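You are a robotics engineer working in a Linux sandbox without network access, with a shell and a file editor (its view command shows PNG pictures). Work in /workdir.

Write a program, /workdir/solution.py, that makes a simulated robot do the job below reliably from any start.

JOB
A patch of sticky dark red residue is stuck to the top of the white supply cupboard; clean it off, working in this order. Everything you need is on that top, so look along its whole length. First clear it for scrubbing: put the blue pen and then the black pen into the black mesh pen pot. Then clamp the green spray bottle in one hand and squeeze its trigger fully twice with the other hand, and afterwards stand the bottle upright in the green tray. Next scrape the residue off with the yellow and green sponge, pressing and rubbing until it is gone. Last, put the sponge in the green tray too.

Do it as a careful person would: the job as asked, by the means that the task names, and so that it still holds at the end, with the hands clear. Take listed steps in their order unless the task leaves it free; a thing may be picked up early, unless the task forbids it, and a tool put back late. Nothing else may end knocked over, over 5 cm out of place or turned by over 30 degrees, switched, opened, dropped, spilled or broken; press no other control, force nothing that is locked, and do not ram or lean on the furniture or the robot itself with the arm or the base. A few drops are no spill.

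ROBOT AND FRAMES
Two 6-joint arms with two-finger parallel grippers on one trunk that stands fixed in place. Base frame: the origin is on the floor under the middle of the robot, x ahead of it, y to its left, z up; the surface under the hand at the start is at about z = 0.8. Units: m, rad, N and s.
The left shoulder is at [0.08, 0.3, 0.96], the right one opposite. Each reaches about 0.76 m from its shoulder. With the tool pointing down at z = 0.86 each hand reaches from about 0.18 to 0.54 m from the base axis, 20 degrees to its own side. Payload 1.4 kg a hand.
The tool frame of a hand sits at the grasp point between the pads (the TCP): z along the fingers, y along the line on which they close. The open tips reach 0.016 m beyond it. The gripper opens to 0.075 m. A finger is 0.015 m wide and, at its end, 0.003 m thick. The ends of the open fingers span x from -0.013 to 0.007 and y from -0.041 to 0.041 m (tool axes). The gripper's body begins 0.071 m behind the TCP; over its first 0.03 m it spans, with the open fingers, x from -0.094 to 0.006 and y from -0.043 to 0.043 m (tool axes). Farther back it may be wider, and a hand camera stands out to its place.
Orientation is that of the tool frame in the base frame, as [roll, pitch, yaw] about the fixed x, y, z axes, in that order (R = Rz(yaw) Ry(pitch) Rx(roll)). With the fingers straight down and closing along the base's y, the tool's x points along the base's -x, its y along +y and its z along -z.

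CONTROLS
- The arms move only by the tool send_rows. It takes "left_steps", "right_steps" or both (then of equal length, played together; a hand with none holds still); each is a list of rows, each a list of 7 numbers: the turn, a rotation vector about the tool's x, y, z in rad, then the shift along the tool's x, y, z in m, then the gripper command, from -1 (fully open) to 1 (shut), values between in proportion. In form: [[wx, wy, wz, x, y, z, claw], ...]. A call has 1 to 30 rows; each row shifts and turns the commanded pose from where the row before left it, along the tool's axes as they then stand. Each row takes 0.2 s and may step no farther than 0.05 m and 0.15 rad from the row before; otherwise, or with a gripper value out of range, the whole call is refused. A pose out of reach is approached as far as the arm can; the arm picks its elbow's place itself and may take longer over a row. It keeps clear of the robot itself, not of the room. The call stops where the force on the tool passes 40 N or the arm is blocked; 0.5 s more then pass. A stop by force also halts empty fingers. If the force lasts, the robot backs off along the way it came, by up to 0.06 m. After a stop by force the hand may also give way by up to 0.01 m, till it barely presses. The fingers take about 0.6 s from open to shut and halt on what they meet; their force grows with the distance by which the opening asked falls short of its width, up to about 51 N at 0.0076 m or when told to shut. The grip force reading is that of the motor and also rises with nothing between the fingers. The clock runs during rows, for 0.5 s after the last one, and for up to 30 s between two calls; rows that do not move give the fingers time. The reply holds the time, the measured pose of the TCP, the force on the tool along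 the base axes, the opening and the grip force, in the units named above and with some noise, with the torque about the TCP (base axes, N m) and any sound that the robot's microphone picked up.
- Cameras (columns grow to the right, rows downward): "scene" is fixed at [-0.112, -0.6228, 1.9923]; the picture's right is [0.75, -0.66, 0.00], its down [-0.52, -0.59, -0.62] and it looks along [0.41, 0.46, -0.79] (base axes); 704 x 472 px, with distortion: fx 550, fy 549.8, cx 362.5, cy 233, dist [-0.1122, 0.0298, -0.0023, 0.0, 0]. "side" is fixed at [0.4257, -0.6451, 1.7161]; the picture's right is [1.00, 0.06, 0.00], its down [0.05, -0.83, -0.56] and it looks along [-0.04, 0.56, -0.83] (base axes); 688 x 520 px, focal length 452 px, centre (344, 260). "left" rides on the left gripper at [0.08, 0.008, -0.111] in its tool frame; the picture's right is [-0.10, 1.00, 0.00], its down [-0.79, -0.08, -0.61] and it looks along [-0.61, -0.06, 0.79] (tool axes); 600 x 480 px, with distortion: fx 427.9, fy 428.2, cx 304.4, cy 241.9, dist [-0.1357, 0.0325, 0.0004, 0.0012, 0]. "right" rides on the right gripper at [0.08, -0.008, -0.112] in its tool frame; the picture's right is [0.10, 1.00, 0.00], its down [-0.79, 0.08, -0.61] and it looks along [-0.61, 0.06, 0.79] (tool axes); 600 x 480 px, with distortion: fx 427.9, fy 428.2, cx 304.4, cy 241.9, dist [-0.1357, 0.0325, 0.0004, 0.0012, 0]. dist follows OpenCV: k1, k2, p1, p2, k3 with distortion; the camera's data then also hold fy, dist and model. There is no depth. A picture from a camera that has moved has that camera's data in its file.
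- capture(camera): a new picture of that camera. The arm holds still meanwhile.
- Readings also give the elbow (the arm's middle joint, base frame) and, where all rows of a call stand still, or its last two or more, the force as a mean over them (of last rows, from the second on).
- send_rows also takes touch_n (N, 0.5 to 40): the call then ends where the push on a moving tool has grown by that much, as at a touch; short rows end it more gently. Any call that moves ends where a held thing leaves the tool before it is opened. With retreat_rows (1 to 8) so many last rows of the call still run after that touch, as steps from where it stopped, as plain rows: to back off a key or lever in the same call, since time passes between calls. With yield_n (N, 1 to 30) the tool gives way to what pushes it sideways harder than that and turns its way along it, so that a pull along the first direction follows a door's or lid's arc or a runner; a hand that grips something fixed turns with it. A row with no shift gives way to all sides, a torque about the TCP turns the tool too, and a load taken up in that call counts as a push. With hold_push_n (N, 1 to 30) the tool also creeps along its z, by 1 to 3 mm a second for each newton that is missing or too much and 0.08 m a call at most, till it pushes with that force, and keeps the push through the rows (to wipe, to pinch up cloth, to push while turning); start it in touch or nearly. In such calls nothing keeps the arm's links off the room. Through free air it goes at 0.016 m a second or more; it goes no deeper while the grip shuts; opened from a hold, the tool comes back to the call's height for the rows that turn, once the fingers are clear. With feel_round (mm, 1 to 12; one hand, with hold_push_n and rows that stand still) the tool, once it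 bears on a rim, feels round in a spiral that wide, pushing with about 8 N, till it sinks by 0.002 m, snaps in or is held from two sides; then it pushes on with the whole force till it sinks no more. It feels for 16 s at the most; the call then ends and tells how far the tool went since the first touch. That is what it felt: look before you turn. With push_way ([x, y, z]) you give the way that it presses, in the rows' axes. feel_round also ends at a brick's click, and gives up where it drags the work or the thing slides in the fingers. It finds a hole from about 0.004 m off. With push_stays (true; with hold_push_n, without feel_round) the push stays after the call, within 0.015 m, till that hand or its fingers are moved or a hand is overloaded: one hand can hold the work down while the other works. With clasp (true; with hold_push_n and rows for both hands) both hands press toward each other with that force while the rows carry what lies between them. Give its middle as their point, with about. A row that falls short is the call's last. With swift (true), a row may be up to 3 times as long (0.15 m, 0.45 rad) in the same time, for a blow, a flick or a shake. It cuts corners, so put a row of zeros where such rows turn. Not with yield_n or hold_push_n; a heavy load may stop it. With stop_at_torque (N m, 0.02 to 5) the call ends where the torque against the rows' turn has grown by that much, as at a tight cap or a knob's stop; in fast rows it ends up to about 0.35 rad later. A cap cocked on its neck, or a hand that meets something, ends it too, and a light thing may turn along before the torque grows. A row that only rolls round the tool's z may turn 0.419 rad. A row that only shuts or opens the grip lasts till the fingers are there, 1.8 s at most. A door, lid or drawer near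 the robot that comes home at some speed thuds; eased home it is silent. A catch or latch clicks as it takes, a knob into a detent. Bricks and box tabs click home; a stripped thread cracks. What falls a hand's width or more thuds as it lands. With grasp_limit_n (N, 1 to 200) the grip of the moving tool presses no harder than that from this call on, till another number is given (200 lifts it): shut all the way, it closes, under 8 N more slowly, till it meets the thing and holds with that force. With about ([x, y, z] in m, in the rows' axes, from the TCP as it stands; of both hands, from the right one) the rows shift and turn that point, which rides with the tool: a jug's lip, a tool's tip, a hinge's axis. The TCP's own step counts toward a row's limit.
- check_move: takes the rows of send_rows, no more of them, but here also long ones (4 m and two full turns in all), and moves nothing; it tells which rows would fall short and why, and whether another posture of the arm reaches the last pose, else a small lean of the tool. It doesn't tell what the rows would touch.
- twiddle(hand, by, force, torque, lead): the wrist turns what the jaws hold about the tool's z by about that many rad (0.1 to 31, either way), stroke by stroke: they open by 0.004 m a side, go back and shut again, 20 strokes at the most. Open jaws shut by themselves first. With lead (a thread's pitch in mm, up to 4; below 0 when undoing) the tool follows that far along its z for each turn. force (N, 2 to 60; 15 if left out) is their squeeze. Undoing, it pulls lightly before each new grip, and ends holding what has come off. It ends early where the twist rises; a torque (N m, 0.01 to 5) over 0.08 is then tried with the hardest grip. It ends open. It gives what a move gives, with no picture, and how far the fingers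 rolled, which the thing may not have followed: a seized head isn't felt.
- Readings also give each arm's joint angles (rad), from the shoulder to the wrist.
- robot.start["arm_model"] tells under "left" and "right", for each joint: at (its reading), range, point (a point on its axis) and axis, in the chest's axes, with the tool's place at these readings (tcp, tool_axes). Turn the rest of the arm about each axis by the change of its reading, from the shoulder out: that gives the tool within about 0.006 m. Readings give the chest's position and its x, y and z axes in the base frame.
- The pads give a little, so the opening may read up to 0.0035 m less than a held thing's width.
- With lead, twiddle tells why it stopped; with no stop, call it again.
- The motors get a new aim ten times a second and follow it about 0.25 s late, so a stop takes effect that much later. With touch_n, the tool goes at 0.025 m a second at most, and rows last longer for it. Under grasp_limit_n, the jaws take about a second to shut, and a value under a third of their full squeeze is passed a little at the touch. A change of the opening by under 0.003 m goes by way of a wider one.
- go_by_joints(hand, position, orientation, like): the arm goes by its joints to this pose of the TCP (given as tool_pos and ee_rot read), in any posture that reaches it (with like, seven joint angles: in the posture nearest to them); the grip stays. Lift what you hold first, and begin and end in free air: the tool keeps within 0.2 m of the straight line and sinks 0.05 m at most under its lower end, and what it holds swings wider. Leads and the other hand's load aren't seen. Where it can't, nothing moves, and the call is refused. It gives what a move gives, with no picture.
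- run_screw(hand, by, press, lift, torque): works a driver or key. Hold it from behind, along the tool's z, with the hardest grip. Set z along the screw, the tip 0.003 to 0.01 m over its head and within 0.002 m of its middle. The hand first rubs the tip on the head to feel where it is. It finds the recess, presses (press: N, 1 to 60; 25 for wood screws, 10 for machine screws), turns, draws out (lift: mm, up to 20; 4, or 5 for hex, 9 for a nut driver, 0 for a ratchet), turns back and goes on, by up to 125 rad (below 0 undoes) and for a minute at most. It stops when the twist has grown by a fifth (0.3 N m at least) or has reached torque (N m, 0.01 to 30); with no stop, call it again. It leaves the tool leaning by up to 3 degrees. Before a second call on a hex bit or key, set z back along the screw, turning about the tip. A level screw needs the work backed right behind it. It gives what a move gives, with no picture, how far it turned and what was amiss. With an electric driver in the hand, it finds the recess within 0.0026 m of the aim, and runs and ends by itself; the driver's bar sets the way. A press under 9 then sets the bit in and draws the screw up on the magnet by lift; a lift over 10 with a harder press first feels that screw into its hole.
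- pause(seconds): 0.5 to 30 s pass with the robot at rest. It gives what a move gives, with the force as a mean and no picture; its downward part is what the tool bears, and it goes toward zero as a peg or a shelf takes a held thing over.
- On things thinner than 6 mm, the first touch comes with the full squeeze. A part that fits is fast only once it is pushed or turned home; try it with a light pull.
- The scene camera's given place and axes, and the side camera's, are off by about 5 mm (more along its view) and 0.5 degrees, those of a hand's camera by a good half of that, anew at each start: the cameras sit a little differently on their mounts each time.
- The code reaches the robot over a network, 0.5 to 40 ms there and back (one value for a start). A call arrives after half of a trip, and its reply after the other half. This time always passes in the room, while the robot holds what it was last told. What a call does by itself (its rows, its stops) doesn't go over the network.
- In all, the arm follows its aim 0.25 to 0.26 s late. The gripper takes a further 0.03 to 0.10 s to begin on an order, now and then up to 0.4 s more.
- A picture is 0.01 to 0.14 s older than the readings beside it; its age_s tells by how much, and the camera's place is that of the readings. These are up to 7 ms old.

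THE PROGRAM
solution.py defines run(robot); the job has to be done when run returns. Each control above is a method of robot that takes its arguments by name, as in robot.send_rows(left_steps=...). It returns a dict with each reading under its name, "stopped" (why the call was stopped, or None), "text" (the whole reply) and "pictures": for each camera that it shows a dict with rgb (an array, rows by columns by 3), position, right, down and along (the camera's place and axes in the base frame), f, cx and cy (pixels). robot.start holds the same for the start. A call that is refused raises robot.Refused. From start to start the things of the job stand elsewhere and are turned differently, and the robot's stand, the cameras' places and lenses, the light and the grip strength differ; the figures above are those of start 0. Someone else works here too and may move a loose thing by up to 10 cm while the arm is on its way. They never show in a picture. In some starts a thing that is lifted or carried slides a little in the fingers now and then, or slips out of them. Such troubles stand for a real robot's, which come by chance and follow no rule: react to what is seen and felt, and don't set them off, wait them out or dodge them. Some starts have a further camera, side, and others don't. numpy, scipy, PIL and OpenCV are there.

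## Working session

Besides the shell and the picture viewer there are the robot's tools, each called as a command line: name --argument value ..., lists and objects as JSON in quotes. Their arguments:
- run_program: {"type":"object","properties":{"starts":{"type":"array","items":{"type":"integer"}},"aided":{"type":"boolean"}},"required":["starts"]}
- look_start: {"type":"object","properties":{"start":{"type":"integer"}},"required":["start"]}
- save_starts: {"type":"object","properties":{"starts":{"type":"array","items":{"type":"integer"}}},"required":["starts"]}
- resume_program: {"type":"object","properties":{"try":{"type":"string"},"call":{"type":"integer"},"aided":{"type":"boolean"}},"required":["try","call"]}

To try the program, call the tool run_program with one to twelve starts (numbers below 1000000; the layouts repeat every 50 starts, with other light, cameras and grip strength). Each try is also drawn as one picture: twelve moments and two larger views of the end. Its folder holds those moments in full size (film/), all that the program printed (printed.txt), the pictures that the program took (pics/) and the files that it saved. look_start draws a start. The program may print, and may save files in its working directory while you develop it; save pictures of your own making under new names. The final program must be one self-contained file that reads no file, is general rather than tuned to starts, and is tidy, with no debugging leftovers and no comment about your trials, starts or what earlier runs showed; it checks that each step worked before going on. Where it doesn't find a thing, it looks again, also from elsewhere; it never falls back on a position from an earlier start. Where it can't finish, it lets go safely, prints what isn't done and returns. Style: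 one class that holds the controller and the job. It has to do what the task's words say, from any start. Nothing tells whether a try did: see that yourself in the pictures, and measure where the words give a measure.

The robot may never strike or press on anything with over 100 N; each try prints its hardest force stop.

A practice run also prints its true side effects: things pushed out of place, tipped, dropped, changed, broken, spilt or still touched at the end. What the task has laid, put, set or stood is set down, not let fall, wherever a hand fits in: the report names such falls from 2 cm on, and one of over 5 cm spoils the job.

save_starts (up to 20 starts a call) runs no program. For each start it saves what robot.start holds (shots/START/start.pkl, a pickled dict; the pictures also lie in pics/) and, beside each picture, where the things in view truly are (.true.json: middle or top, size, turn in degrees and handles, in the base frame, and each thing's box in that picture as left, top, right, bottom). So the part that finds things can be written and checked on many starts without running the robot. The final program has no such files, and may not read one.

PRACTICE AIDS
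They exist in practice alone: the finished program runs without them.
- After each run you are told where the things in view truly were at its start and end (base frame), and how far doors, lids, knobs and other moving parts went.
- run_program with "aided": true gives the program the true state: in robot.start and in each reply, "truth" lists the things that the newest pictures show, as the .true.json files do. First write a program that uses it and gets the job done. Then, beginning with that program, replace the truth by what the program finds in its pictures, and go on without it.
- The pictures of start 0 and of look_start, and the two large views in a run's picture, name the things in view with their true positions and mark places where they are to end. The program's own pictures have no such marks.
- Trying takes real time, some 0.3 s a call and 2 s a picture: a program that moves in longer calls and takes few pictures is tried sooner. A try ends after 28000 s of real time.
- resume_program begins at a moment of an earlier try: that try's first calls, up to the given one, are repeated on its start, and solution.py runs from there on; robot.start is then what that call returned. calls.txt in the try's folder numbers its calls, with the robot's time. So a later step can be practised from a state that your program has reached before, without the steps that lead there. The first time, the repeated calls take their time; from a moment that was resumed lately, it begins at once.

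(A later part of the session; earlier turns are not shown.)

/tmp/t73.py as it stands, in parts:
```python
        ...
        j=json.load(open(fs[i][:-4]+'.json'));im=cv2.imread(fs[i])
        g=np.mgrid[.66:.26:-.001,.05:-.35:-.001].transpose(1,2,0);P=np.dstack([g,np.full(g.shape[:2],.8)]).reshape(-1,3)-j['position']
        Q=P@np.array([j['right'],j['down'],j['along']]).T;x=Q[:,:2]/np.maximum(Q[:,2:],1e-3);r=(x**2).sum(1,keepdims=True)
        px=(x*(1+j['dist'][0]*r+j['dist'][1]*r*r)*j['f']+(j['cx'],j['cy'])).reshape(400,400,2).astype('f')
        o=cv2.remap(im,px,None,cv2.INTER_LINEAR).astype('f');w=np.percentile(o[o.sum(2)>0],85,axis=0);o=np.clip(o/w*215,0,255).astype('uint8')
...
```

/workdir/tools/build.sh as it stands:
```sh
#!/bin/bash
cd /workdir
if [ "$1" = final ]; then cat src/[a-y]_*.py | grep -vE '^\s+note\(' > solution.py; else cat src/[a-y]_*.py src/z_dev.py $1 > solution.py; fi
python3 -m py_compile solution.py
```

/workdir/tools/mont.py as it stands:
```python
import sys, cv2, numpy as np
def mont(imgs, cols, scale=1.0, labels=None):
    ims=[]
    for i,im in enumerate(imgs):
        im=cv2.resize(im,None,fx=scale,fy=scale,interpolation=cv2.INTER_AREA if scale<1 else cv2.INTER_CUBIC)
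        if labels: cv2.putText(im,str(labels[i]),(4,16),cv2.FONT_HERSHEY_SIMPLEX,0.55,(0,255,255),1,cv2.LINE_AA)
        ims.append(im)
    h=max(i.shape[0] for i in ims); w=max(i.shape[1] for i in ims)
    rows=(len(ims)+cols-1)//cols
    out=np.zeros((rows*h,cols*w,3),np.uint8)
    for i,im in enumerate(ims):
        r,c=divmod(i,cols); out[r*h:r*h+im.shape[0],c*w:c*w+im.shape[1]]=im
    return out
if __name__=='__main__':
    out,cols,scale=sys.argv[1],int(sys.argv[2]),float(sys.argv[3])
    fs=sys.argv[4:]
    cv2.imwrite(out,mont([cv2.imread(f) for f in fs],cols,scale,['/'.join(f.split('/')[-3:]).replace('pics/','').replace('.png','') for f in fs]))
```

run_program --starts '[127,134,135,136,137,138,139,150,151,152,153,154]' --aided true

```text
start 127: the program ran to its end; ended at 557 s after 343 calls; force stops 0; side effects: none; picture: runs/050_start127/film.png
truly, at the start (base frame, m): pen middle [0.4, 0.215, 0.805], turned 29.0 degrees; pen pot middle [0.594, 0.27, 0.849], turned 80.0 degrees; pen middle [0.389, 0.107, 0.805], turned -178.0 degrees; small spray bottle middle [0.439, 0.024, 0.912], turned 65.0 degrees; small spray bottle trigger middle [0.426, -0.003, 0.98], turned to -0.0 degrees (shut 0.0, open 20.0); returns tray top [0.638, 0.046, 0.803], turned -179.0 degrees; sponge middle [0.465, -0.32, 0.816]; returns tray middle [0.638, 0.046, 0.825], turned 1.0 degrees; whiteboard wiper middle [0.62, -0.35, 0.814], turned -180.0 degrees; packed tray middle [0.476, 0.55, 0.755], turned -90.0 degrees; right supply cupboard door middle [0.325, -0.249, 0.541], turned to 0.0 degrees (shut 0.0, open 108.0); left supply cupboard door middle [0.325, 0.149, 0.541], turned to 0.0 degrees (shut 0.0, open 108.0)
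truly, at the end (base frame, m): pen middle [0.597, 0.26, 0.863], turned -25.0 degrees; pen pot middle [0.594, 0.27, 0.849], turned 80.0 degrees; pen middle [0.602, 0.273, 0.864], turned 142.0 degrees; small spray bottle middle [0.638, 0.104, 0.915], turned 159.0 degrees; small spray bottle trigger middle [0.666, 0.093, 0.983], turned to -0.0 degrees (shut 0.0, open 20.0); returns tray top [0.639, 0.046, 0.803], turned -179.0 degrees; sponge middle [0.63, 0.004, 0.819]; returns tray middle [0.639, 0.046, 0.825], turned 1.0 degrees
truly, parts that move: small spray bottle trigger turns from 0 (shut) to 20 (open) degrees: -0 at the start, -0 to 20 on the way, -0 at the end; right supply cupboard door turns from 0 (shut) to 108 (open) degrees: 0 at the start, 0 to 0 on the way, 0 at the end; left supply cupboard door turns from 0 (shut) to 108 (open) degrees: 0 at the start, 0 to 0 on the way, 0 at the end
all done
cpu 41

start 134: the program ran to its end; ended at 543 s after 321 calls; force stops 0; side effects: none; picture: runs/050_start134/film.png
truly, at the start (base frame, m): pen middle [0.418, 0.281, 0.805], turned -102.0 degrees; pen pot middle [0.571, 0.211, 0.849], turned 132.0 degrees; pen middle [0.339, 0.134, 0.805], turned -7.0 degrees; small spray bottle middle [0.37, -0.032, 0.912], turned -151.0 degrees; small spray bottle trigger middle [0.397, -0.017, 0.98], turned to -0.0 degrees (shut 0.0, open 20.0); returns tray top [0.573, -0.066, 0.803], turned -10.0 degrees; sponge middle [0.386, -0.334, 0.816]; returns tray middle [0.573, -0.066, 0.825], turned 170.0 degrees; whiteboard wiper middle [0.57, -0.35, 0.814], turned -180.0 degrees; packed tray middle [0.426, 0.55, 0.755], turned -90.0 degrees; right supply cupboard door middle [0.275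, -0.249, 0.541], turned to 0.0 degrees (shut 0.0, open 108.0); left supply cupboard door middle [0.275, 0.149, 0.541], turned to 0.0 degrees (shut 0.0, open 108.0)
truly, at the end (base frame, m): pen middle [0.592, 0.202, 0.871], turned -11.0 degrees; pen pot middle [0.571, 0.211, 0.849], turned 132.0 degrees; pen middle [0.592, 0.215, 0.871], turned -24.0 degrees; small spray bottle middle [0.573, -0.001, 0.915], turned -159.0 degrees; small spray bottle trigger middle [0.602, 0.01, 0.983], turned to -0.0 degrees (shut 0.0, open 20.0); returns tray top [0.574, -0.065, 0.803], turned -10.0 degrees; sponge middle [0.576, -0.11, 0.819]; returns tray middle [0.574, -0.065, 0.825], turned 170.0 degrees
truly, parts that move: small spray bottle trigger turns from 0 (shut) to 20 (open) degrees: -0 at the start, -0 to 20 on the way, -0 at the end; right supply cupboard door turns from 0 (shut) to 108 (open) degrees: 0 at the start, 0 to 0 on the way, 0 at the end; left supply cupboard door turns from 0 (shut) to 108 (open) degrees: 0 at the start, 0 to 0 on the way, 0 at the end
all done
cpu 47

start 135: the program ran to its end; ended at 543 s after 328 calls; force stops 0; side effects: none; picture: runs/050_start135/film.png
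truly, at the start (base frame, m): pen middle [0.458, 0.193, 0.805], turned -53.0 degrees; pen pot middle [0.733, 0.221, 0.849], turned -95.0 degrees; pen middle [0.444, 0.011, 0.805], turned -31.0 degrees; small spray bottle middle [0.498, -0.1, 0.912], turned -180.0 degrees; small spray bottle trigger middle [0.529, -0.1, 0.98], turned to -0.0 degrees (shut 0.0, open 20.0); returns tray top [0.691, -0.025, 0.803], turned 0.0 degrees; sponge middle [0.51, -0.334, 0.816]; returns tray middle [0.691, -0.025, 0.825], turned -180.0 degrees; packed tray middle [0.526, 0.5, 0.755], turned -90.0 degrees; whiteboard wiper middle [0.67, -0.4, 0.814], turned -180.0 degrees; right supply cupboard door middle [0.375, -0.299, 0.541], turned to 0.0 degrees (shut 0.0, open 108.0); left supply cupboard door middle [0.375, 0.099, 0.541], turned to 0.0 degrees (shut 0.0, open 108.0)
truly, at the end (base frame, m): pen middle [0.731, 0.227, 0.863], turned 80.0 degrees; pen pot middle [0.733, 0.221, 0.849], turned -95.0 degrees; pen middle [0.727, 0.246, 0.874], turned 70.0 degrees; small spray bottle middle [0.71, 0.037, 0.915], turned 157.0 degrees; small spray bottle trigger middle [0.738, 0.025, 0.983], turned to -0.0 degrees (shut 0.0, open 20.0); returns tray top [0.691, -0.025, 0.803], turned 0.0 degrees; sponge middle [0.69, -0.075, 0.819]; returns tray middle [0.691, -0.025, 0.825], turned -180.0 degrees
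truly, parts that move: small spray bottle trigger turns from 0 (shut) to 20 (open) degrees: -0 at the start, -0 to 20 on the way, -0 at the end; right supply cupboard door turns from 0 (shut) to 108 (open) degrees: 0 at the start, 0 to 0 on the way, 0 at the end; left supply cupboard door turns from 0 (shut) to 108 (open) degrees: 0 at the start, 0 to 0 on the way, 0 at the end
all done
cpu 40

start 136: the program ran to its end; ended at 493 s after 286 calls; force stops 0; side effects: none; picture: runs/050_start136/film.png
truly, at the start (base frame, m): pen middle [0.351, 0.296, 0.805], turned -156.0 degrees; pen pot middle [0.515, 0.249, 0.849], turned -102.0 degrees; pen middle [0.378, 0.068, 0.805], turned -115.0 degrees; small spray bottle middle [0.398, -0.05, 0.912], turned -180.0 degrees; small spray bottle trigger middle [0.429, -0.05, 0.98], turned to -0.0 degrees (shut 0.0, open 20.0); returns tray top [0.57, -0.01, 0.803], turned 0.0 degrees; sponge middle [0.432, -0.331, 0.816]; returns tray middle [0.57, -0.01, 0.825], turned 180.0 degrees; whiteboard wiper middle [0.57, -0.35, 0.814], turned -180.0 degrees; packed tray middle [0.426, 0.55, 0.755], turned -90.0 degrees; right supply cupboard door middle [0.275, -0.249, 0.541], turned to 0.0 degrees (shut 0.0, open 108.0); left supply cupboard door middle [0.275, 0.149, 0.541], turned to 0.0 degrees (shut 0.0, open 108.0)
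truly, at the end (base frame, m): pen middle [0.52, 0.255, 0.863], turned -175.0 degrees; pen pot middle [0.515, 0.249, 0.849], turned -102.0 degrees; pen middle [0.536, 0.239, 0.869], turned 25.0 degrees; small spray bottle middle [0.575, 0.051, 0.915], turned 158.0 degrees; small spray bottle trigger middle [0.603, 0.039, 0.983], turned to -0.0 degrees (shut 0.0, open 20.0); returns tray top [0.57, -0.01, 0.803], turned 0.0 degrees; sponge middle [0.56, -0.061, 0.819]; returns tray middle [0.57, -0.01, 0.825], turned 180.0 degrees
truly, parts that move: small spray bottle trigger turns from 0 (shut) to 20 (open) degrees: -0 at the start, -0 to 20 on the way, -0 at the end; right supply cupboard door turns from 0 (shut) to 108 (open) degrees: 0 at the start, 0 to 0 on the way, 0 at the end; left supply cupboard door turns from 0 (shut) to 108 (open) degrees: 0 at the start, 0 to 0 on the way, 0 at the end
setback: the black pen has moved
all done
cpu 43

start 137: the program ran to its end; ended at 529 s after 326 calls; force stops 0; side effects: none; picture: runs/050_start137/film.png
truly, at the start (base frame, m): pen middle [0.467, 0.259, 0.805], turned -23.0 degrees; pen pot middle [0.637, 0.259, 0.849], turned 49.0 degrees; pen middle [0.413, 0.12, 0.805], turned -65.0 degrees; small spray bottle middle [0.448, 0.0, 0.912], turned -180.0 degrees; small spray bottle trigger middle [0.479, 0.0, 0.98], turned to -0.0 degrees (shut 0.0, open 20.0); returns tray top [0.62, 0.04, 0.803], turned 0.0 degrees; sponge middle [0.557, -0.22, 0.816]; returns tray middle [0.62, 0.04, 0.825], turned 180.0 degrees; whiteboard wiper middle [0.62, -0.3, 0.814], turned -180.0 degrees; packed tray middle [0.476, 0.6, 0.755], turned -90.0 degrees; left supply cupboard door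 middle [0.325, 0.199, 0.541], turned to 0.0 degrees (shut 0.0, open 108.0); right supply cupboard door middle [0.325, -0.199, 0.541], turned to 0.0 degrees (shut 0.0, open 108.0)
truly, at the end (base frame, m): pen middle [0.64, 0.252, 0.863], turned -43.0 degrees; pen pot middle [0.637, 0.259, 0.849], turned 49.0 degrees; pen middle [0.654, 0.263, 0.865], turned 118.0 degrees; small spray bottle middle [0.624, 0.1, 0.915], turned 157.0 degrees; small spray bottle trigger middle [0.652, 0.088, 0.983], turned to -0.0 degrees (shut 0.0, open 20.0); returns tray top [0.62, 0.04, 0.803], turned 0.0 degrees; sponge middle [0.619, -0.008, 0.819]; returns tray middle [0.62, 0.04, 0.825], turned 180.0 degrees
truly, parts that move: small spray bottle trigger turns from 0 (shut) to 20 (open) degrees: -0 at the start, -0 to 20 on the way, -0 at the end; left supply cupboard door turns from 0 (shut) to 108 (open) degrees: 0 at the start, 0 to 0 on the way, 0 at the end; right supply cupboard door turns from 0 (shut) to 108 (open) degrees: 0 at the start, 0 to 0 on the way, 0 at the end
all done
cpu 42

start 138: the program ran to its end; ended at 457 s after 294 calls; force stops 0; side effects: none; picture: runs/050_start138/film.png
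truly, at the start (base frame, m): pen middle [0.437, 0.295, 0.805], turned 175.0 degrees; pen pot middle [0.662, 0.314, 0.849], turned -171.0 degrees; pen middle [0.419, 0.182, 0.805], turned 60.0 degrees; small spray bottle middle [0.41, -0.045, 0.912], turned -3.0 degrees; small spray bottle trigger middle [0.379, -0.043, 0.98], turned to -0.0 degrees (shut 0.0, open 20.0); returns tray top [0.622, 0.042, 0.803], turned 170.0 degrees; sponge middle [0.487, -0.302, 0.816]; returns tray middle [0.622, 0.042, 0.825], turned -10.0 degrees; whiteboard wiper middle [0.62, -0.35, 0.814], turned -180.0 degrees; packed tray middle [0.476, 0.55, 0.755], turned -90.0 degrees; right supply cupboard door middle [0.325, -0.249, 0.541], turned to 0.0 degrees (shut 0.0, open 108.0); left supply cupboard door middle [0.325, 0.149, 0.541], turned to 0.0 degrees (shut 0.0, open 108.0)
truly, at the end (base frame, m): pen middle [0.665, 0.32, 0.862], turned -148.0 degrees; pen pot middle [0.662, 0.314, 0.849], turned -171.0 degrees; pen middle [0.675, 0.307, 0.865], turned 42.0 degrees; small spray bottle middle [0.637, 0.098, 0.915], turned 159.0 degrees; small spray bottle trigger middle [0.666, 0.087, 0.983], turned to -0.0 degrees (shut 0.0, open 20.0); returns tray top [0.623, 0.041, 0.803], turned 170.0 degrees; sponge middle [0.605, 0.0, 0.819]; returns tray middle [0.623, 0.041, 0.825], turned -10.0 degrees
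truly, parts that move: small spray bottle trigger turns from 0 (shut) to 20 (open) degrees: -0 at the start, -0 to 20 on the way, -0 at the end; right supply cupboard door turns from 0 (shut) to 108 (open) degrees: 0 at the start, 0 to 0 on the way, 0 at the end; left supply cupboard door turns from 0 (shut) to 108 (open) degrees: 0 at the start, 0 to 0 on the way, 0 at the end
all done
cpu 37

start 139: the program ran to its end; ended at 455 s after 276 calls; force stops 0; side effects: none; picture: runs/050_start139/film.png
truly, at the start (base frame, m): pen middle [0.385, 0.296, 0.805], turned 45.0 degrees; pen pot middle [0.602, 0.238, 0.849], turned 158.0 degrees; pen middle [0.379, 0.097, 0.805], turned 51.0 degrees; small spray bottle middle [0.416, -0.036, 0.912], turned -174.0 degrees; small spray bottle trigger middle [0.447, -0.033, 0.98], turned to -0.0 degrees (shut 0.0, open 20.0); returns tray top [0.62, -0.01, 0.803], turned 0.0 degrees; sponge middle [0.392, -0.281, 0.816]; returns tray middle [0.62, -0.01, 0.825], turned 180.0 degrees; whiteboard wiper middle [0.62, -0.35, 0.814], turned -180.0 degrees; packed tray middle [0.476, 0.55, 0.755], turned -90.0 degrees; right supply cupboard door middle [0.325, -0.249, 0.541], turned to 0.0 degrees (shut 0.0, open 108.0); left supply cupboard door middle [0.325, 0.149, 0.541], turned to 0.0 degrees (shut 0.0, open 108.0)
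truly, at the end (base frame, m): pen middle [0.605, 0.229, 0.863], turned -29.0 degrees; pen pot middle [0.602, 0.238, 0.849], turned 158.0 degrees; pen middle [0.612, 0.24, 0.863], turned -32.0 degrees; small spray bottle middle [0.622, 0.05, 0.915], turned 162.0 degrees; small spray bottle trigger middle [0.651, 0.04, 0.983], turned to -0.0 degrees (shut 0.0, open 20.0); returns tray top [0.621, -0.01, 0.803], turned 0.0 degrees; sponge middle [0.615, -0.054, 0.819]; returns tray middle [0.621, -0.01, 0.825], turned 180.0 degrees
truly, parts that move: small spray bottle trigger turns from 0 (shut) to 20 (open) degrees: -0 at the start, -0 to 20 on the way, -0 at the end; right supply cupboard door turns from 0 (shut) to 108 (open) degrees: 0 at the start, 0 to 0 on the way, 0 at the end; left supply cupboard door turns from 0 (shut) to 108 (open) degrees: 0 at the start, 0 to 0 on the way, 0 at the end
all done
cpu 38

start 150: the program ran to its end; ended at 524 s after 311 calls; force stops 0; side effects: none; picture: runs/050_start150/film.png
truly, at the start (base frame, m): pen middle [0.406, 0.206, 0.805], turned 28.0 degrees; pen pot middle [0.664, 0.173, 0.849], turned 0.0 degrees; small spray bottle middle [0.448, -0.1, 0.912], turned -180.0 degrees; small spray bottle trigger middle [0.479, -0.1, 0.98], turned to -0.0 degrees (shut 0.0, open 20.0); returns tray top [0.624, -0.085, 0.803], turned 2.0 degrees; sponge middle [0.427, -0.447, 0.816]; returns tray middle [0.624, -0.085, 0.825], turned -178.0 degrees; packed tray middle [0.476, 0.5, 0.755], turned -90.0 degrees; whiteboard wiper middle [0.62, -0.4, 0.814], turned -180.0 degrees; right supply cupboard door middle [0.325, -0.299, 0.541], turned to 0.0 degrees (shut 0.0, open 108.0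); left supply cupboard door middle [0.325, 0.099, 0.541], turned to 0.0 degrees (shut 0.0, open 108.0)
truly, at the end (base frame, m): pen middle [0.686, 0.168, 0.872], turned -3.0 degrees; pen pot middle [0.664, 0.173, 0.849], turned 0.0 degrees; pen middle [0.671, 0.177, 0.863], turned -1.0 degrees; small spray bottle middle [0.608, -0.025, 0.915], turned -159.0 degrees; small spray bottle trigger middle [0.637, -0.014, 0.983], turned to -0.0 degrees (shut 0.0, open 20.0); returns tray top [0.624, -0.085, 0.803], turned 2.0 degrees; sponge middle [0.615, -0.136, 0.819]; returns tray middle [0.624, -0.085, 0.825], turned -178.0 degrees
truly, parts that move: small spray bottle trigger turns from 0 (shut) to 20 (open) degrees: -0 at the start, -0 to 20 on the way, -0 at the end; right supply cupboard door turns from 0 (shut) to 108 (open) degrees: 0 at the start, 0 to 0 on the way, 0 at the end; left supply cupboard door turns from 0 (shut) to 108 (open) degrees: 0 at the start, 0 to 0 on the way, 0 at the end
all done
cpu 38

start 151: the program ran to its end; ended at 458 s after 276 calls; force stops 0; side effects: none; picture: runs/050_start151/film.png
truly, at the start (base frame, m): pen middle [0.505, 0.249, 0.805], turned 124.0 degrees; pen pot middle [0.685, 0.29, 0.849], turned 67.0 degrees; pen middle [0.417, 0.156, 0.805], turned -71.0 degrees; small spray bottle middle [0.413, -0.024, 0.912], turned 176.0 degrees; small spray bottle trigger middle [0.444, -0.026, 0.98], turned to -0.0 degrees (shut 0.0, open 20.0); returns tray top [0.638, 0.034, 0.803], turned 5.0 degrees; sponge middle [0.413, -0.388, 0.816]; returns tray middle [0.638, 0.034, 0.825], turned -175.0 degrees; whiteboard wiper middle [0.62, -0.35, 0.814], turned -180.0 degrees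; packed tray middle [0.476, 0.55, 0.755], turned -90.0 degrees; right supply cupboard door middle [0.325, -0.249, 0.541], turned to 0.0 degrees (shut 0.0, open 108.0); left supply cupboard door middle [0.325, 0.149, 0.541], turned to 0.0 degrees (shut 0.0, open 108.0)
truly, at the end (base frame, m): pen middle [0.682, 0.303, 0.862], turned -127.0 degrees; pen pot middle [0.687, 0.293, 0.849], turned 68.0 degrees; pen middle [0.688, 0.286, 0.863], turned -97.0 degrees; small spray bottle middle [0.649, 0.092, 0.915], turned 163.0 degrees; small spray bottle trigger middle [0.679, 0.083, 0.983], turned to -0.0 degrees (shut 0.0, open 20.0); returns tray top [0.638, 0.034, 0.803], turned 5.0 degrees; sponge middle [0.645, -0.006, 0.819]; returns tray middle [0.638, 0.034, 0.825], turned -175.0 degrees
truly, parts that move: small spray bottle trigger turns from 0 (shut) to 20 (open) degrees: -0 at the start, -0 to 20 on the way, -0 at the end; right supply cupboard door turns from 0 (shut) to 108 (open) degrees: 0 at the start, 0 to 0 on the way, 0 at the end; left supply cupboard door turns from 0 (shut) to 108 (open) degrees: 0 at the start, 0 to 0 on the way, 0 at the end
all done
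cpu 37

start 152: the program ran to its end; ended at 477 s after 292 calls; force stops 0; side effects: none; picture: runs/050_start152/film.png
truly, at the start (base frame, m): pen middle [0.426, 0.318, 0.805], turned -73.0 degrees; pen pot middle [0.665, 0.341, 0.849], turned -31.0 degrees; pen middle [0.51, 0.224, 0.805], turned -109.0 degrees; small spray bottle middle [0.498, 0.0, 0.912], turned -180.0 degrees; small spray bottle trigger middle [0.529, 0.0, 0.98], turned to -0.0 degrees (shut 0.0, open 20.0); returns tray top [0.678, 0.078, 0.803], turned 2.0 degrees; sponge middle [0.527, -0.317, 0.816]; returns tray middle [0.678, 0.078, 0.825], turned -178.0 degrees; whiteboard wiper middle [0.67, -0.3, 0.814], turned -180.0 degrees; packed tray middle [0.526, 0.6, 0.755], turned -90.0 degrees; right supply cupboard door middle [0.375, -0.199, 0.541], turned to 0.0 degrees (shut 0.0, open 108.0); left supply cupboard door middle [0.375, 0.199, 0.541], turned to 0.0 degrees (shut 0.0, open 108.0)
truly, at the end (base frame, m): pen middle [0.666, 0.349, 0.862], turned -141.0 degrees; pen pot middle [0.665, 0.341, 0.849], turned -31.0 degrees; pen middle [0.676, 0.339, 0.864], turned 48.0 degrees; small spray bottle middle [0.691, 0.138, 0.915], turned 161.0 degrees; small spray bottle trigger middle [0.72, 0.128, 0.983], turned to -0.0 degrees (shut 0.0, open 20.0); returns tray top [0.678, 0.078, 0.803], turned 2.0 degrees; sponge middle [0.684, 0.038, 0.819]; returns tray middle [0.678, 0.078, 0.825], turned -178.0 degrees
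truly, parts that move: small spray bottle trigger turns from 0 (shut) to 20 (open) degrees: -0 at the start, -0 to 20 on the way, -0 at the end; right supply cupboard door turns from 0 (shut) to 108 (open) degrees: 0 at the start, 0 to 0 on the way, 0 at the end; left supply cupboard door turns from 0 (shut) to 108 (open) degrees: 0 at the start, 0 to 0 on the way, 0 at the end
setback: the blue pen has moved
all done
cpu 39

start 153: the program ran to its end; ended at 518 s after 314 calls; force stops 0; side effects: none; picture: runs/050_start153/film.png
truly, at the start (base frame, m): pen middle [0.436, 0.287, 0.805], turned 137.0 degrees; pen pot middle [0.59, 0.225, 0.849], turned -102.0 degrees; pen middle [0.403, 0.172, 0.805], turned 14.0 degrees; small spray bottle middle [0.406, 0.04, 0.912], turned -177.0 degrees; small spray bottle trigger middle [0.437, 0.041, 0.98], turned to -0.0 degrees (shut 0.0, open 20.0); returns tray top [0.62, -0.01, 0.803], turned 0.0 degrees; sponge middle [0.498, -0.26, 0.816]; returns tray middle [0.62, -0.01, 0.825], turned 180.0 degrees; whiteboard wiper middle [0.62, -0.35, 0.814], turned -180.0 degrees; packed tray middle [0.476, 0.55, 0.755], turned -90.0 degrees; right supply cupboard door middle [0.325, -0.249, 0.541], turned to 0.0 degrees (shut 0.0, open 108.0); left supply cupboard door middle [0.325, 0.149, 0.541], turned to 0.0 degrees (shut 0.0, open 108.0)
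truly, at the end (base frame, m): pen middle [0.596, 0.216, 0.863], turned -3.0 degrees; pen pot middle [0.59, 0.225, 0.849], turned -102.0 degrees; pen middle [0.612, 0.229, 0.871], turned -24.0 degrees; small spray bottle middle [0.609, 0.044, 0.915], turned 158.0 degrees; small spray bottle trigger middle [0.637, 0.033, 0.983], turned to -0.0 degrees (shut 0.0, open 20.0); returns tray top [0.62, -0.01, 0.803], turned 0.0 degrees; sponge middle [0.618, -0.065, 0.819]; returns tray middle [0.62, -0.01, 0.825], turned 180.0 degrees
truly, parts that move: small spray bottle trigger turns from 0 (shut) to 20 (open) degrees: -0 at the start, -0 to 20 on the way, -0 at the end; right supply cupboard door turns from 0 (shut) to 108 (open) degrees: 0 at the start, 0 to 0 on the way, 0 at the end; left supply cupboard door turns from 0 (shut) to 108 (open) degrees: 0 at the start, 0 to 0 on the way, 0 at the end
setback: the blue pen has moved
all done
cpu 49

start 154: the program ran to its end; ended at 438 s after 277 calls; force stops 0; side effects: none; picture: runs/050_start154/film.png
truly, at the start (base frame, m): pen middle [0.395, 0.209, 0.805], turned 8.0 degrees; pen pot middle [0.706, 0.139, 0.849], turned -90.0 degrees; pen middle [0.433, 0.075, 0.805], turned -60.0 degrees; small spray bottle middle [0.458, -0.075, 0.912], turned -98.0 degrees; small spray bottle trigger middle [0.462, -0.044, 0.98], turned to -0.0 degrees (shut 0.0, open 20.0); returns tray top [0.612, -0.124, 0.803], turned -178.0 degrees; sponge middle [0.417, -0.406, 0.816]; returns tray middle [0.612, -0.124, 0.825], turned 2.0 degrees; whiteboard wiper middle [0.62, -0.4, 0.814], turned -180.0 degrees; packed tray middle [0.476, 0.5, 0.755], turned -90.0 degrees; right supply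 cupboard door middle [0.325, -0.299, 0.541], turned to 0.0 degrees (shut 0.0, open 108.0); left supply cupboard door middle [0.325, 0.099, 0.541], turned to 0.0 degrees (shut 0.0, open 108.0)
truly, at the end (base frame, m): pen middle [0.725, 0.127, 0.872], turned -9.0 degrees; pen pot middle [0.706, 0.139, 0.849], turned -90.0 degrees; pen middle [0.707, 0.132, 0.862], turned -61.0 degrees; small spray bottle middle [0.623, -0.055, 0.915], turned -159.0 degrees; small spray bottle trigger middle [0.652, -0.044, 0.983], turned to -0.0 degrees (shut 0.0, open 20.0); returns tray top [0.612, -0.124, 0.803], turned -178.0 degrees; sponge middle [0.609, -0.166, 0.819]; returns tray middle [0.612, -0.124, 0.825], turned 2.0 degrees
truly, parts that move: small spray bottle trigger turns from 0 (shut) to 20 (open) degrees: -0 at the start, -0 to 20 on the way, -0 at the end; right supply cupboard door turns from 0 (shut) to 108 (open) degrees: 0 at the start, 0 to 0 on the way, 0 at the end; left supply cupboard door turns from 0 (shut) to 108 (open) degrees: 0 at the start, 0 to 0 on the way, 0 at the end
setback: the black pen has moved
all done
cpu 41
```

```bash
cd /workdir; for s in 127 134 135 136 137 138 139 150 151 152 153 154; do echo $s $(grep -E 'marks|squeeze' runs/050_start$s/notes.txt | awk '{printf "%s:%s ", substr($2,1,2), $3}'); done; tools/build.sh final; cmp solution.py /tmp/final_050.py; grep -nE 'note|truth|pickle|open\(' solution.py; awk 'length>120' solution.py; python3 -m pyflakes solution.py 2>&1 | head -3; wc -l solution.py
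```

```text
127 sq:0.0527 sq:0.0525 ma:441 ma:40 ma:40 ma:50 ma:0
134 sq:0.0526 sq:0.0523 ma:90 ma:127 ma:80 ma:82 ma:27 ma:39 ma:0 ma:0
135 sq:0.0525 sq:0.0529 ma:165 ma:110 ma:142 ma:27 ma:0 ma:0
136 sq:0.0519 sq:0.0524 ma:252 ma:307 ma:71 ma:108 ma:0
137 sq:0.0526 sq:0.0525 ma:142 ma:46 ma:22 ma:0
138 sq:0.0523 sq:0.0523 ma:116 ma:0
139 sq:0.053 sq:0.0525 ma:228 ma:117 ma:129 ma:0
150 sq:0.0523 sq:0.052 ma:204 ma:111 ma:47 ma:2
151 sq:0.0527 sq:0.0523 ma:91 ma:121 ma:34 ma:0
152 sq:0.0524 sq:0.0522 ma:215 ma:131 ma:131 ma:0 ma:0
153 sq:0.0522 sq:0.0525 ma:67 ma:32 ma:38 ma:0
154 sq:0.0521 sq:0.0525 ma:43 ma:0
python3.13: No module named pyflakes
1694 solution.py
```

run_program --starts '[40,41,42,43,44,45,46,47,48,49]' --aided false

```text
start 40: the program ran to its end; ended at 517 s after 301 calls; force stops 0; side effects: none; picture: runs/051_start40/film.png
truly, at the start (base frame, m): pen middle [0.472, 0.238, 0.805], turned -92.0 degrees; pen pot middle [0.556, 0.269, 0.849], turned -40.0 degrees; pen middle [0.378, 0.14, 0.805], turned 104.0 degrees; small spray bottle middle [0.446, -0.005, 0.912], turned 95.0 degrees; small spray bottle trigger middle [0.448, -0.036, 0.98], turned to -0.0 degrees (shut 0.0, open 20.0); returns tray top [0.621, 0.027, 0.803], turned 0.0 degrees; sponge middle [0.453, -0.277, 0.816]; returns tray middle [0.621, 0.027, 0.825], turned 180.0 degrees; whiteboard wiper middle [0.62, -0.35, 0.814], turned -180.0 degrees; packed tray middle [0.476, 0.55, 0.755], turned -90.0 degrees; right supply cupboard door middle [0.325, -0.249, 0.541], turned to 0.0 degrees (shut 0.0, open 108.0); left supply cupboard door middle [0.325, 0.149, 0.541], turned to 0.0 degrees (shut 0.0, open 108.0)
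truly, at the end (base frame, m): pen middle [0.552, 0.276, 0.864], turned 76.0 degrees; pen pot middle [0.556, 0.269, 0.849], turned -40.0 degrees; pen middle [0.569, 0.274, 0.865], turned 90.0 degrees; small spray bottle middle [0.624, 0.086, 0.915], turned 154.0 degrees; small spray bottle trigger middle [0.651, 0.073, 0.983], turned to -0.0 degrees (shut 0.0, open 20.0); returns tray top [0.621, 0.027, 0.803], turned 0.0 degrees; sponge middle [0.617, -0.016, 0.819]; returns tray middle [0.621, 0.027, 0.825], turned 180.0 degrees
truly, parts that move: small spray bottle trigger turns from 0 (shut) to 20 (open) degrees: -0 at the start, -0 to 20 on the way, -0 at the end; right supply cupboard door turns from 0 (shut) to 108 (open) degrees: 0 at the start, 0 to 0 on the way, 0 at the end; left supply cupboard door turns from 0 (shut) to 108 (open) degrees: 0 at the start, 0 to 0 on the way, 0 at the end
all done

start 41: the program ran to its end; ended at 484 s after 286 calls; force stops 0; side effects: none; picture: runs/051_start41/film.png
truly, at the start (base frame, m): pen middle [0.521, 0.224, 0.805], turned 103.0 degrees; pen pot middle [0.685, 0.305, 0.849], turned 166.0 degrees; pen middle [0.477, 0.065, 0.805], turned -87.0 degrees; small spray bottle middle [0.386, 0.048, 0.912], turned -96.0 degrees; returns tray top [0.62, -0.01, 0.803], turned 0.0 degrees; sponge middle [0.554, -0.211, 0.816]; returns tray middle [0.62, -0.01, 0.825], turned 180.0 degrees; whiteboard wiper middle [0.62, -0.35, 0.814], turned -180.0 degrees; packed tray middle [0.476, 0.55, 0.755], turned -90.0 degrees; right supply cupboard door middle [0.325, -0.249, 0.541], turned to 0.0 degrees (shut 0.0, open 108.0); left supply cupboard door middle [0.325, 0.149, 0.541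], turned to 0.0 degrees (shut 0.0, open 108.0)
truly, at the end (base frame, m): pen middle [0.705, 0.298, 0.87], turned -32.0 degrees; pen pot middle [0.685, 0.305, 0.849], turned 166.0 degrees; pen middle [0.688, 0.309, 0.863], turned -96.0 degrees; small spray bottle middle [0.613, 0.063, 0.915], turned -159.0 degrees; small spray bottle trigger middle [0.642, 0.074, 0.983], turned to -0.0 degrees (shut 0.0, open 20.0); returns tray top [0.621, -0.01, 0.803], turned 0.0 degrees; sponge middle [0.625, -0.051, 0.819]; returns tray middle [0.621, -0.01, 0.825], turned 180.0 degrees
truly, parts that move: right supply cupboard door turns from 0 (shut) to 108 (open) degrees: 0 at the start, 0 to 0 on the way, 0 at the end; left supply cupboard door turns from 0 (shut) to 108 (open) degrees: 0 at the start, 0 to 0 on the way, 0 at the end; small spray bottle trigger turns from 0 (shut) to 20 (open) degrees: -0 at the start, -0 to 20 on the way, -0 at the end
all done

start 42: the program ran to its end; ended at 472 s after 274 calls; force stops 0; side effects: none; picture: runs/051_start42/film.png
truly, at the start (base frame, m): pen middle [0.401, 0.307, 0.805], turned -50.0 degrees; pen pot middle [0.616, 0.215, 0.849], turned -58.0 degrees; pen middle [0.354, 0.197, 0.805], turned 158.0 degrees; small spray bottle middle [0.419, -0.009, 0.912], turned -96.0 degrees; small spray bottle trigger middle [0.422, 0.022, 0.98], turned to -0.0 degrees (shut 0.0, open 20.0); returns tray top [0.57, -0.01, 0.803], turned 0.0 degrees; sponge middle [0.509, -0.251, 0.816]; returns tray middle [0.57, -0.01, 0.825], turned 180.0 degrees; whiteboard wiper middle [0.57, -0.35, 0.814], turned -180.0 degrees; packed tray middle [0.426, 0.55, 0.755], turned -90.0 degrees; right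 supply cupboard door middle [0.275, -0.249, 0.541], turned to 0.0 degrees (shut 0.0, open 108.0); left supply cupboard door middle [0.275, 0.149, 0.541], turned to 0.0 degrees (shut 0.0, open 108.0)
truly, at the end (base frame, m): pen middle [0.619, 0.221, 0.864], turned 24.0 degrees; pen pot middle [0.616, 0.215, 0.849], turned -58.0 degrees; pen middle [0.627, 0.209, 0.864], turned -142.0 degrees; small spray bottle middle [0.563, 0.056, 0.915], turned -154.0 degrees; returns tray top [0.571, -0.01, 0.803], turned 0.0 degrees; sponge middle [0.569, -0.045, 0.819]; returns tray middle [0.571, -0.01, 0.825], turned 180.0 degrees
truly, parts that move: small spray bottle trigger turns from 0 (shut) to 20 (open) degrees: -0 at the start, -0 to 20 on the way, -0 at the end; right supply cupboard door turns from 0 (shut) to 108 (open) degrees: 0 at the start, 0 to 0 on the way, 0 at the end; left supply cupboard door turns from 0 (shut) to 108 (open) degrees: 0 at the start, 0 to 0 on the way, 0 at the end
all done

start 43: the program ran to its end; ended at 494 s after 293 calls; force stops 0; side effects: none; picture: runs/051_start43/film.png
truly, at the start (base frame, m): pen middle [0.525, 0.184, 0.805], turned 2.0 degrees; pen pot middle [0.614, 0.261, 0.849], turned 88.0 degrees; pen middle [0.411, 0.209, 0.805], turned 106.0 degrees; small spray bottle middle [0.406, -0.039, 0.912], turned -159.0 degrees; small spray bottle trigger middle [0.435, -0.028, 0.98], turned to -0.0 degrees (shut 0.0, open 20.0); returns tray top [0.63, -0.051, 0.803], turned 0.0 degrees; sponge middle [0.386, -0.351, 0.816]; returns tray middle [0.63, -0.051, 0.825], turned 180.0 degrees; whiteboard wiper middle [0.62, -0.35, 0.814], turned -180.0 degrees; packed tray middle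 [0.476, 0.55, 0.755], turned -90.0 degrees; right supply cupboard door middle [0.325, -0.249, 0.541], turned to 0.0 degrees (shut 0.0, open 108.0); left supply cupboard door middle [0.325, 0.149, 0.541], turned to 0.0 degrees (shut 0.0, open 108.0)
truly, at the end (base frame, m): pen middle [0.62, 0.26, 0.862], turned 180.0 degrees; pen pot middle [0.614, 0.261, 0.849], turned 88.0 degrees; pen middle [0.636, 0.276, 0.872], turned 160.0 degrees; small spray bottle middle [0.624, 0.01, 0.915], turned -148.0 degrees; small spray bottle trigger middle [0.65, 0.026, 0.983], turned to -0.0 degrees (shut 0.0, open 20.0); returns tray top [0.63, -0.051, 0.803], turned 0.0 degrees; sponge middle [0.634, -0.104, 0.819]; returns tray middle [0.63, -0.051, 0.825], turned 180.0 degrees
truly, parts that move: small spray bottle trigger turns from 0 (shut) to 20 (open) degrees: -0 at the start, -0 to 20 on the way, -0 at the end; right supply cupboard door turns from 0 (shut) to 108 (open) degrees: 0 at the start, 0 to 0 on the way, 0 at the end; left supply cupboard door turns from 0 (shut) to 108 (open) degrees: 0 at the start, 0 to 0 on the way, 0 at the end
all done

start 44: the program ran to its end; ended at 518 s after 305 calls; force stops 0; side effects: none; picture: runs/051_start44/film.png
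truly, at the start (base frame, m): pen middle [0.511, 0.265, 0.805], turned 11.0 degrees; pen pot middle [0.595, 0.163, 0.849], turned -165.0 degrees; pen middle [0.405, 0.064, 0.805], turned -90.0 degrees; small spray bottle middle [0.466, -0.049, 0.912], turned -93.0 degrees; small spray bottle trigger middle [0.468, -0.018, 0.98], turned to -0.0 degrees (shut 0.0, open 20.0); returns tray top [0.671, -0.109, 0.803], turned -8.0 degrees; sponge middle [0.447, -0.353, 0.816]; returns tray middle [0.671, -0.109, 0.825], turned 172.0 degrees; packed tray middle [0.526, 0.5, 0.755], turned -90.0 degrees; whiteboard wiper middle [0.67, -0.4, 0.814], turned -180.0 degrees; right supply cupboard door middle [0.375, -0.299, 0.541], turned to 0.0 degrees (shut 0.0, open 108.0); left supply cupboard door middle [0.375, 0.099, 0.541], turned to 0.0 degrees (shut 0.0, open 108.0)
truly, at the end (base frame, m): pen middle [0.6, 0.158, 0.863], turned -14.0 degrees; pen pot middle [0.595, 0.163, 0.849], turned -165.0 degrees; pen middle [0.618, 0.169, 0.871], turned 149.0 degrees; small spray bottle middle [0.663, -0.036, 0.915], turned -163.0 degrees; small spray bottle trigger middle [0.692, -0.027, 0.983], turned to -0.0 degrees (shut 0.0, open 20.0); returns tray top [0.671, -0.109, 0.803], turned -9.0 degrees; sponge middle [0.671, -0.15, 0.819]; returns tray middle [0.671, -0.109, 0.825], turned 171.0 degrees
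truly, parts that move: small spray bottle trigger turns from 0 (shut) to 20 (open) degrees: -0 at the start, -0 to 20 on the way, -0 at the end; right supply cupboard door turns from 0 (shut) to 108 (open) degrees: 0 at the start, 0 to 0 on the way, 0 at the end; left supply cupboard door turns from 0 (shut) to 108 (open) degrees: 0 at the start, 0 to 0 on the way, 0 at the end
all done

start 45: the program ran to its end; ended at 548 s after 342 calls; force stops 0; side effects: none; picture: runs/051_start45/film.png
truly, at the start (base frame, m): pen middle [0.383, 0.291, 0.805], turned -100.0 degrees; pen pot middle [0.642, 0.27, 0.849], turned -53.0 degrees; pen middle [0.438, 0.128, 0.805], turned 131.0 degrees; small spray bottle middle [0.437, -0.008, 0.912], turned 5.0 degrees; small spray bottle trigger middle [0.406, -0.01, 0.98], turned to -0.0 degrees (shut 0.0, open 20.0); returns tray top [0.62, 0.04, 0.803], turned 0.0 degrees; sponge middle [0.449, -0.216, 0.816]; returns tray middle [0.62, 0.04, 0.825], turned 180.0 degrees; whiteboard wiper middle [0.62, -0.3, 0.814], turned -180.0 degrees; packed tray middle [0.476, 0.6, 0.755], turned -90.0 degrees; right supply cupboard door middle [0.325, -0.199, 0.541], turned to 0.0 degrees (shut 0.0, open 108.0); left supply cupboard door middle [0.325, 0.199, 0.541], turned to 0.0 degrees (shut 0.0, open 108.0)
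truly, at the end (base frame, m): pen middle [0.66, 0.257, 0.871], turned -23.0 degrees; pen pot middle [0.642, 0.27, 0.849], turned -53.0 degrees; pen middle [0.649, 0.273, 0.863], turned -16.0 degrees; small spray bottle middle [0.632, 0.099, 0.915], turned 158.0 degrees; small spray bottle trigger middle [0.661, 0.087, 0.983], turned to -0.0 degrees (shut 0.0, open 20.0); returns tray top [0.62, 0.04, 0.803], turned 0.0 degrees; sponge middle [0.617, 0.005, 0.819]; returns tray middle [0.62, 0.04, 0.825], turned 180.0 degrees
truly, parts that move: small spray bottle trigger turns from 0 (shut) to 20 (open) degrees: -0 at the start, -0 to 20 on the way, -0 at the end; right supply cupboard door turns from 0 (shut) to 108 (open) degrees: 0 at the start, 0 to 0 on the way, 0 at the end; left supply cupboard door turns from 0 (shut) to 108 (open) degrees: 0 at the start, 0 to 0 on the way, 0 at the end
all done

start 46: the program ran to its end; ended at 442 s after 263 calls; force stops 0; side effects: none; picture: runs/051_start46/film.png
truly, at the start (base frame, m): pen middle [0.337, 0.32, 0.805], turned -83.0 degrees; pen pot middle [0.618, 0.338, 0.849], turned 166.0 degrees; pen middle [0.426, 0.177, 0.805], turned -102.0 degrees; small spray bottle middle [0.332, 0.096, 0.912], turned -95.0 degrees; returns tray top [0.591, 0.028, 0.803], turned 0.0 degrees; sponge middle [0.366, -0.212, 0.816]; returns tray middle [0.591, 0.028, 0.825], turned -180.0 degrees; whiteboard wiper middle [0.57, -0.3, 0.814], turned -180.0 degrees; packed tray middle [0.426, 0.6, 0.755], turned -90.0 degrees; right supply cupboard door middle [0.275, -0.199, 0.541], turned to 0.0 degrees (shut 0.0, open 108.0); left supply cupboard door middle [0.275, 0.199, 0.541],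 turned to 0.0 degrees (shut 0.0, open 108.0)
truly, at the end (base frame, m): pen middle [0.622, 0.343, 0.862], turned -162.0 degrees; pen pot middle [0.618, 0.338, 0.849], turned 166.0 degrees; pen middle [0.628, 0.329, 0.864], turned -155.0 degrees; small spray bottle middle [0.589, 0.091, 0.915], turned -150.0 degrees; small spray bottle trigger middle [0.615, 0.106, 0.983], turned to -0.0 degrees (shut 0.0, open 20.0); returns tray top [0.592, 0.029, 0.803], turned 0.0 degrees; sponge middle [0.589, -0.02, 0.819]; returns tray middle [0.592, 0.029, 0.825], turned -180.0 degrees
truly, parts that move: right supply cupboard door turns from 0 (shut) to 108 (open) degrees: 0 at the start, 0 to 0 on the way, 0 at the end; left supply cupboard door turns from 0 (shut) to 108 (open) degrees: 0 at the start, 0 to 0 on the way, 0 at the end; small spray bottle trigger turns from 0 (shut) to 20 (open) degrees: -0 at the start, -0 to 20 on the way, -0 at the end
setback: the black pen is not seen at its place
all done

start 47: the program ran to its end; ended at 526 s after 318 calls; force stops 0; side effects: none; picture: runs/051_start47/film.png
truly, at the start (base frame, m): pen middle [0.559, 0.303, 0.805], turned 121.0 degrees; pen pot middle [0.688, 0.243, 0.849], turned -176.0 degrees; pen middle [0.462, 0.094, 0.805], turned 153.0 degrees; small spray bottle middle [0.473, -0.054, 0.912], turned -168.0 degrees; small spray bottle trigger middle [0.503, -0.048, 0.98], turned to -0.0 degrees (shut 0.0, open 20.0); returns tray top [0.675, 0.011, 0.803], turned 2.0 degrees; sponge middle [0.434, -0.299, 0.816]; returns tray middle [0.675, 0.011, 0.825], turned -178.0 degrees; packed tray middle [0.526, 0.55, 0.755], turned -90.0 degrees; whiteboard wiper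 middle [0.67, -0.35, 0.814], turned -180.0 degrees; right supply cupboard door middle [0.375, -0.249, 0.541], turned to 0.0 degrees (shut 0.0, open 108.0)
truly, at the end (base frame, m): pen middle [0.677, 0.248, 0.863], turned 110.0 degrees; pen pot middle [0.687, 0.244, 0.849], turned -175.0 degrees; pen middle [0.692, 0.241, 0.863], turned 121.0 degrees; small spray bottle middle [0.685, 0.073, 0.915], turned 160.0 degrees; small spray bottle trigger middle [0.714, 0.062, 0.983], turned to -0.0 degrees (shut 0.0, open 20.0); returns tray top [0.675, 0.011, 0.803], turned 2.0 degrees; sponge middle [0.672, -0.042, 0.819]; returns tray middle [0.675, 0.011, 0.825], turned -178.0 degrees
truly, parts that move: small spray bottle trigger turns from 0 (shut) to 20 (open) degrees: -0 at the start, -0 to 20 on the way, -0 at the end; right supply cupboard door turns from 0 (shut) to 108 (open) degrees: 0 at the start, 0 to 0 on the way, 0 at the end; left supply cupboard door turns from 0 (shut) to 108 (open) degrees: 0 at the start, 0 to 0 on the way, 0 at the end
all done

start 48: the program ran to its end; ended at 511 s after 301 calls; force stops 0; side effects: none; picture: runs/051_start48/film.png
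truly, at the start (base frame, m): pen middle [0.353, 0.14, 0.805], turned -79.0 degrees; pen pot middle [0.617, 0.214, 0.849], turned 85.0 degrees; pen middle [0.429, 0.039, 0.805], turned 175.0 degrees; small spray bottle middle [0.448, -0.1, 0.912], turned -180.0 degrees; small spray bottle trigger middle [0.479, -0.1, 0.98], turned to -0.0 degrees (shut 0.0, open 20.0); returns tray top [0.62, -0.06, 0.803], turned 0.0 degrees; sponge middle [0.461, -0.326, 0.816]; returns tray middle [0.62, -0.06, 0.825], turned 180.0 degrees; whiteboard wiper middle [0.62, -0.4, 0.814], turned -180.0 degrees; packed tray middle [0.476, 0.5, 0.755], turned -90.0 degrees; right supply cupboard door middle [0.325, -0.299, 0.541], turned to 0.0 degrees (shut 0.0, open 108.0); left supply cupboard door middle [0.325, 0.099, 0.541], turned to 0.0 degrees (shut 0.0, open 108.0)
truly, at the end (base frame, m): pen middle [0.622, 0.206, 0.862], turned -25.0 degrees; pen pot middle [0.617, 0.214, 0.849], turned 85.0 degrees; pen middle [0.624, 0.219, 0.863], turned 160.0 degrees; small spray bottle middle [0.606, -0.002, 0.915], turned 154.0 degrees; small spray bottle trigger middle [0.634, -0.016, 0.983], turned to -0.0 degrees (shut 0.0, open 20.0); returns tray top [0.623, -0.062, 0.803], turned 0.0 degrees; sponge middle [0.614, -0.116, 0.819]; returns tray middle [0.623, -0.062, 0.825], turned 180.0 degrees
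truly, parts that move: small spray bottle trigger turns from 0 (shut) to 20 (open) degrees: -0 at the start, -0 to 20 on the way, -0 at the end; right supply cupboard door turns from 0 (shut) to 108 (open) degrees: 0 at the start, 0 to 0 on the way, 0 at the end; left supply cupboard door turns from 0 (shut) to 108 (open) degrees: 0 at the start, 0 to 0 on the way, 0 at the end
all done

start 49: the program ran to its end; ended at 531 s after 305 calls; force stops 0; side effects: none; picture: runs/051_start49/film.png
truly, at the start (base frame, m): pen middle [0.454, 0.191, 0.805], turned 138.0 degrees; pen pot middle [0.589, 0.085, 0.849], turned -130.0 degrees; pen middle [0.356, 0.082, 0.805], turned -92.0 degrees; small spray bottle middle [0.416, -0.092, 0.912], turned -170.0 degrees; small spray bottle trigger middle [0.447, -0.087, 0.98], turned to -0.0 degrees (shut 0.0, open 20.0); returns tray top [0.638, -0.154, 0.803], turned 177.0 degrees; sponge middle [0.449, -0.412, 0.816]; returns tray middle [0.638, -0.154, 0.825], turned -3.0 degrees; whiteboard wiper middle [0.62, -0.4, 0.814], turned -180.0 degrees; packed tray middle [0.476, 0.5, 0.755], turned -90.0 degrees; right supply cupboard door middle [0.325, -0.299, 0.541], turned to 0.0 degrees (shut 0.0, open 108.0); left supply cupboard door middle [0.325, 0.099, 0.541], turned to 0.0 degrees (shut 0.0, open 108.0)
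truly, at the end (base frame, m): pen middle [0.59, 0.077, 0.863], turned 149.0 degrees; pen pot middle [0.589, 0.085, 0.849], turned -130.0 degrees; pen middle [0.598, 0.089, 0.864], turned 141.0 degrees; small spray bottle middle [0.637, -0.09, 0.915], turned -164.0 degrees; small spray bottle trigger middle [0.667, -0.081, 0.983], turned to -0.0 degrees (shut 0.0, open 20.0); returns tray top [0.639, -0.154, 0.803], turned 177.0 degrees; sponge middle [0.621, -0.206, 0.819]; returns tray middle [0.639, -0.154, 0.825], turned -3.0 degrees
truly, parts that move: small spray bottle trigger turns from 0 (shut) to 20 (open) degrees: -0 at the start, -0 to 20 on the way, -0 at the end; right supply cupboard door turns from 0 (shut) to 108 (open) degrees: 0 at the start, 0 to 0 on the way, 0 at the end; left supply cupboard door turns from 0 (shut) to 108 (open) degrees: 0 at the start, 0 to 0 on the way, 0 at the end
all done
```

```bash
cd /workdir; sed -i 's/\.05:-\.35:-\.001/.0:-.48:-.0012/; s/\.66:\.26:-\.001/.64:.28:-.0012/; s/reshape(400,400,2)/reshape(*g.shape[:2],2)/' /tmp/t73.py; python3 /tmp/t73.py 051:{40..49}; head -3 runs/051_start40/calls.txt | cut -c1-200; grep -c click runs/051_start4*/calls.txt; ls runs/051_start40/film | tr '\n' ' '
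```

```text
1 2.0 s send_rows
2 3.7 s send_rows
3 6.8 s send_rows
runs/051_start40/calls.txt:0
runs/051_start41/calls.txt:0
runs/051_start42/calls.txt:0
runs/051_start43/calls.txt:0
runs/051_start44/calls.txt:0
runs/051_start45/calls.txt:0
runs/051_start46/calls.txt:0
runs/051_start47/calls.txt:0
runs/051_start48/calls.txt:0
runs/051_start49/calls.txt:0
00_0s.png 01_20s.png 02_68s.png 03_86s.png 04_114s.png 05_153s.png 06_193s.png 07_237s.png 08_296s.png 09_368s.png 10_489s.png 11_517s.png 
```

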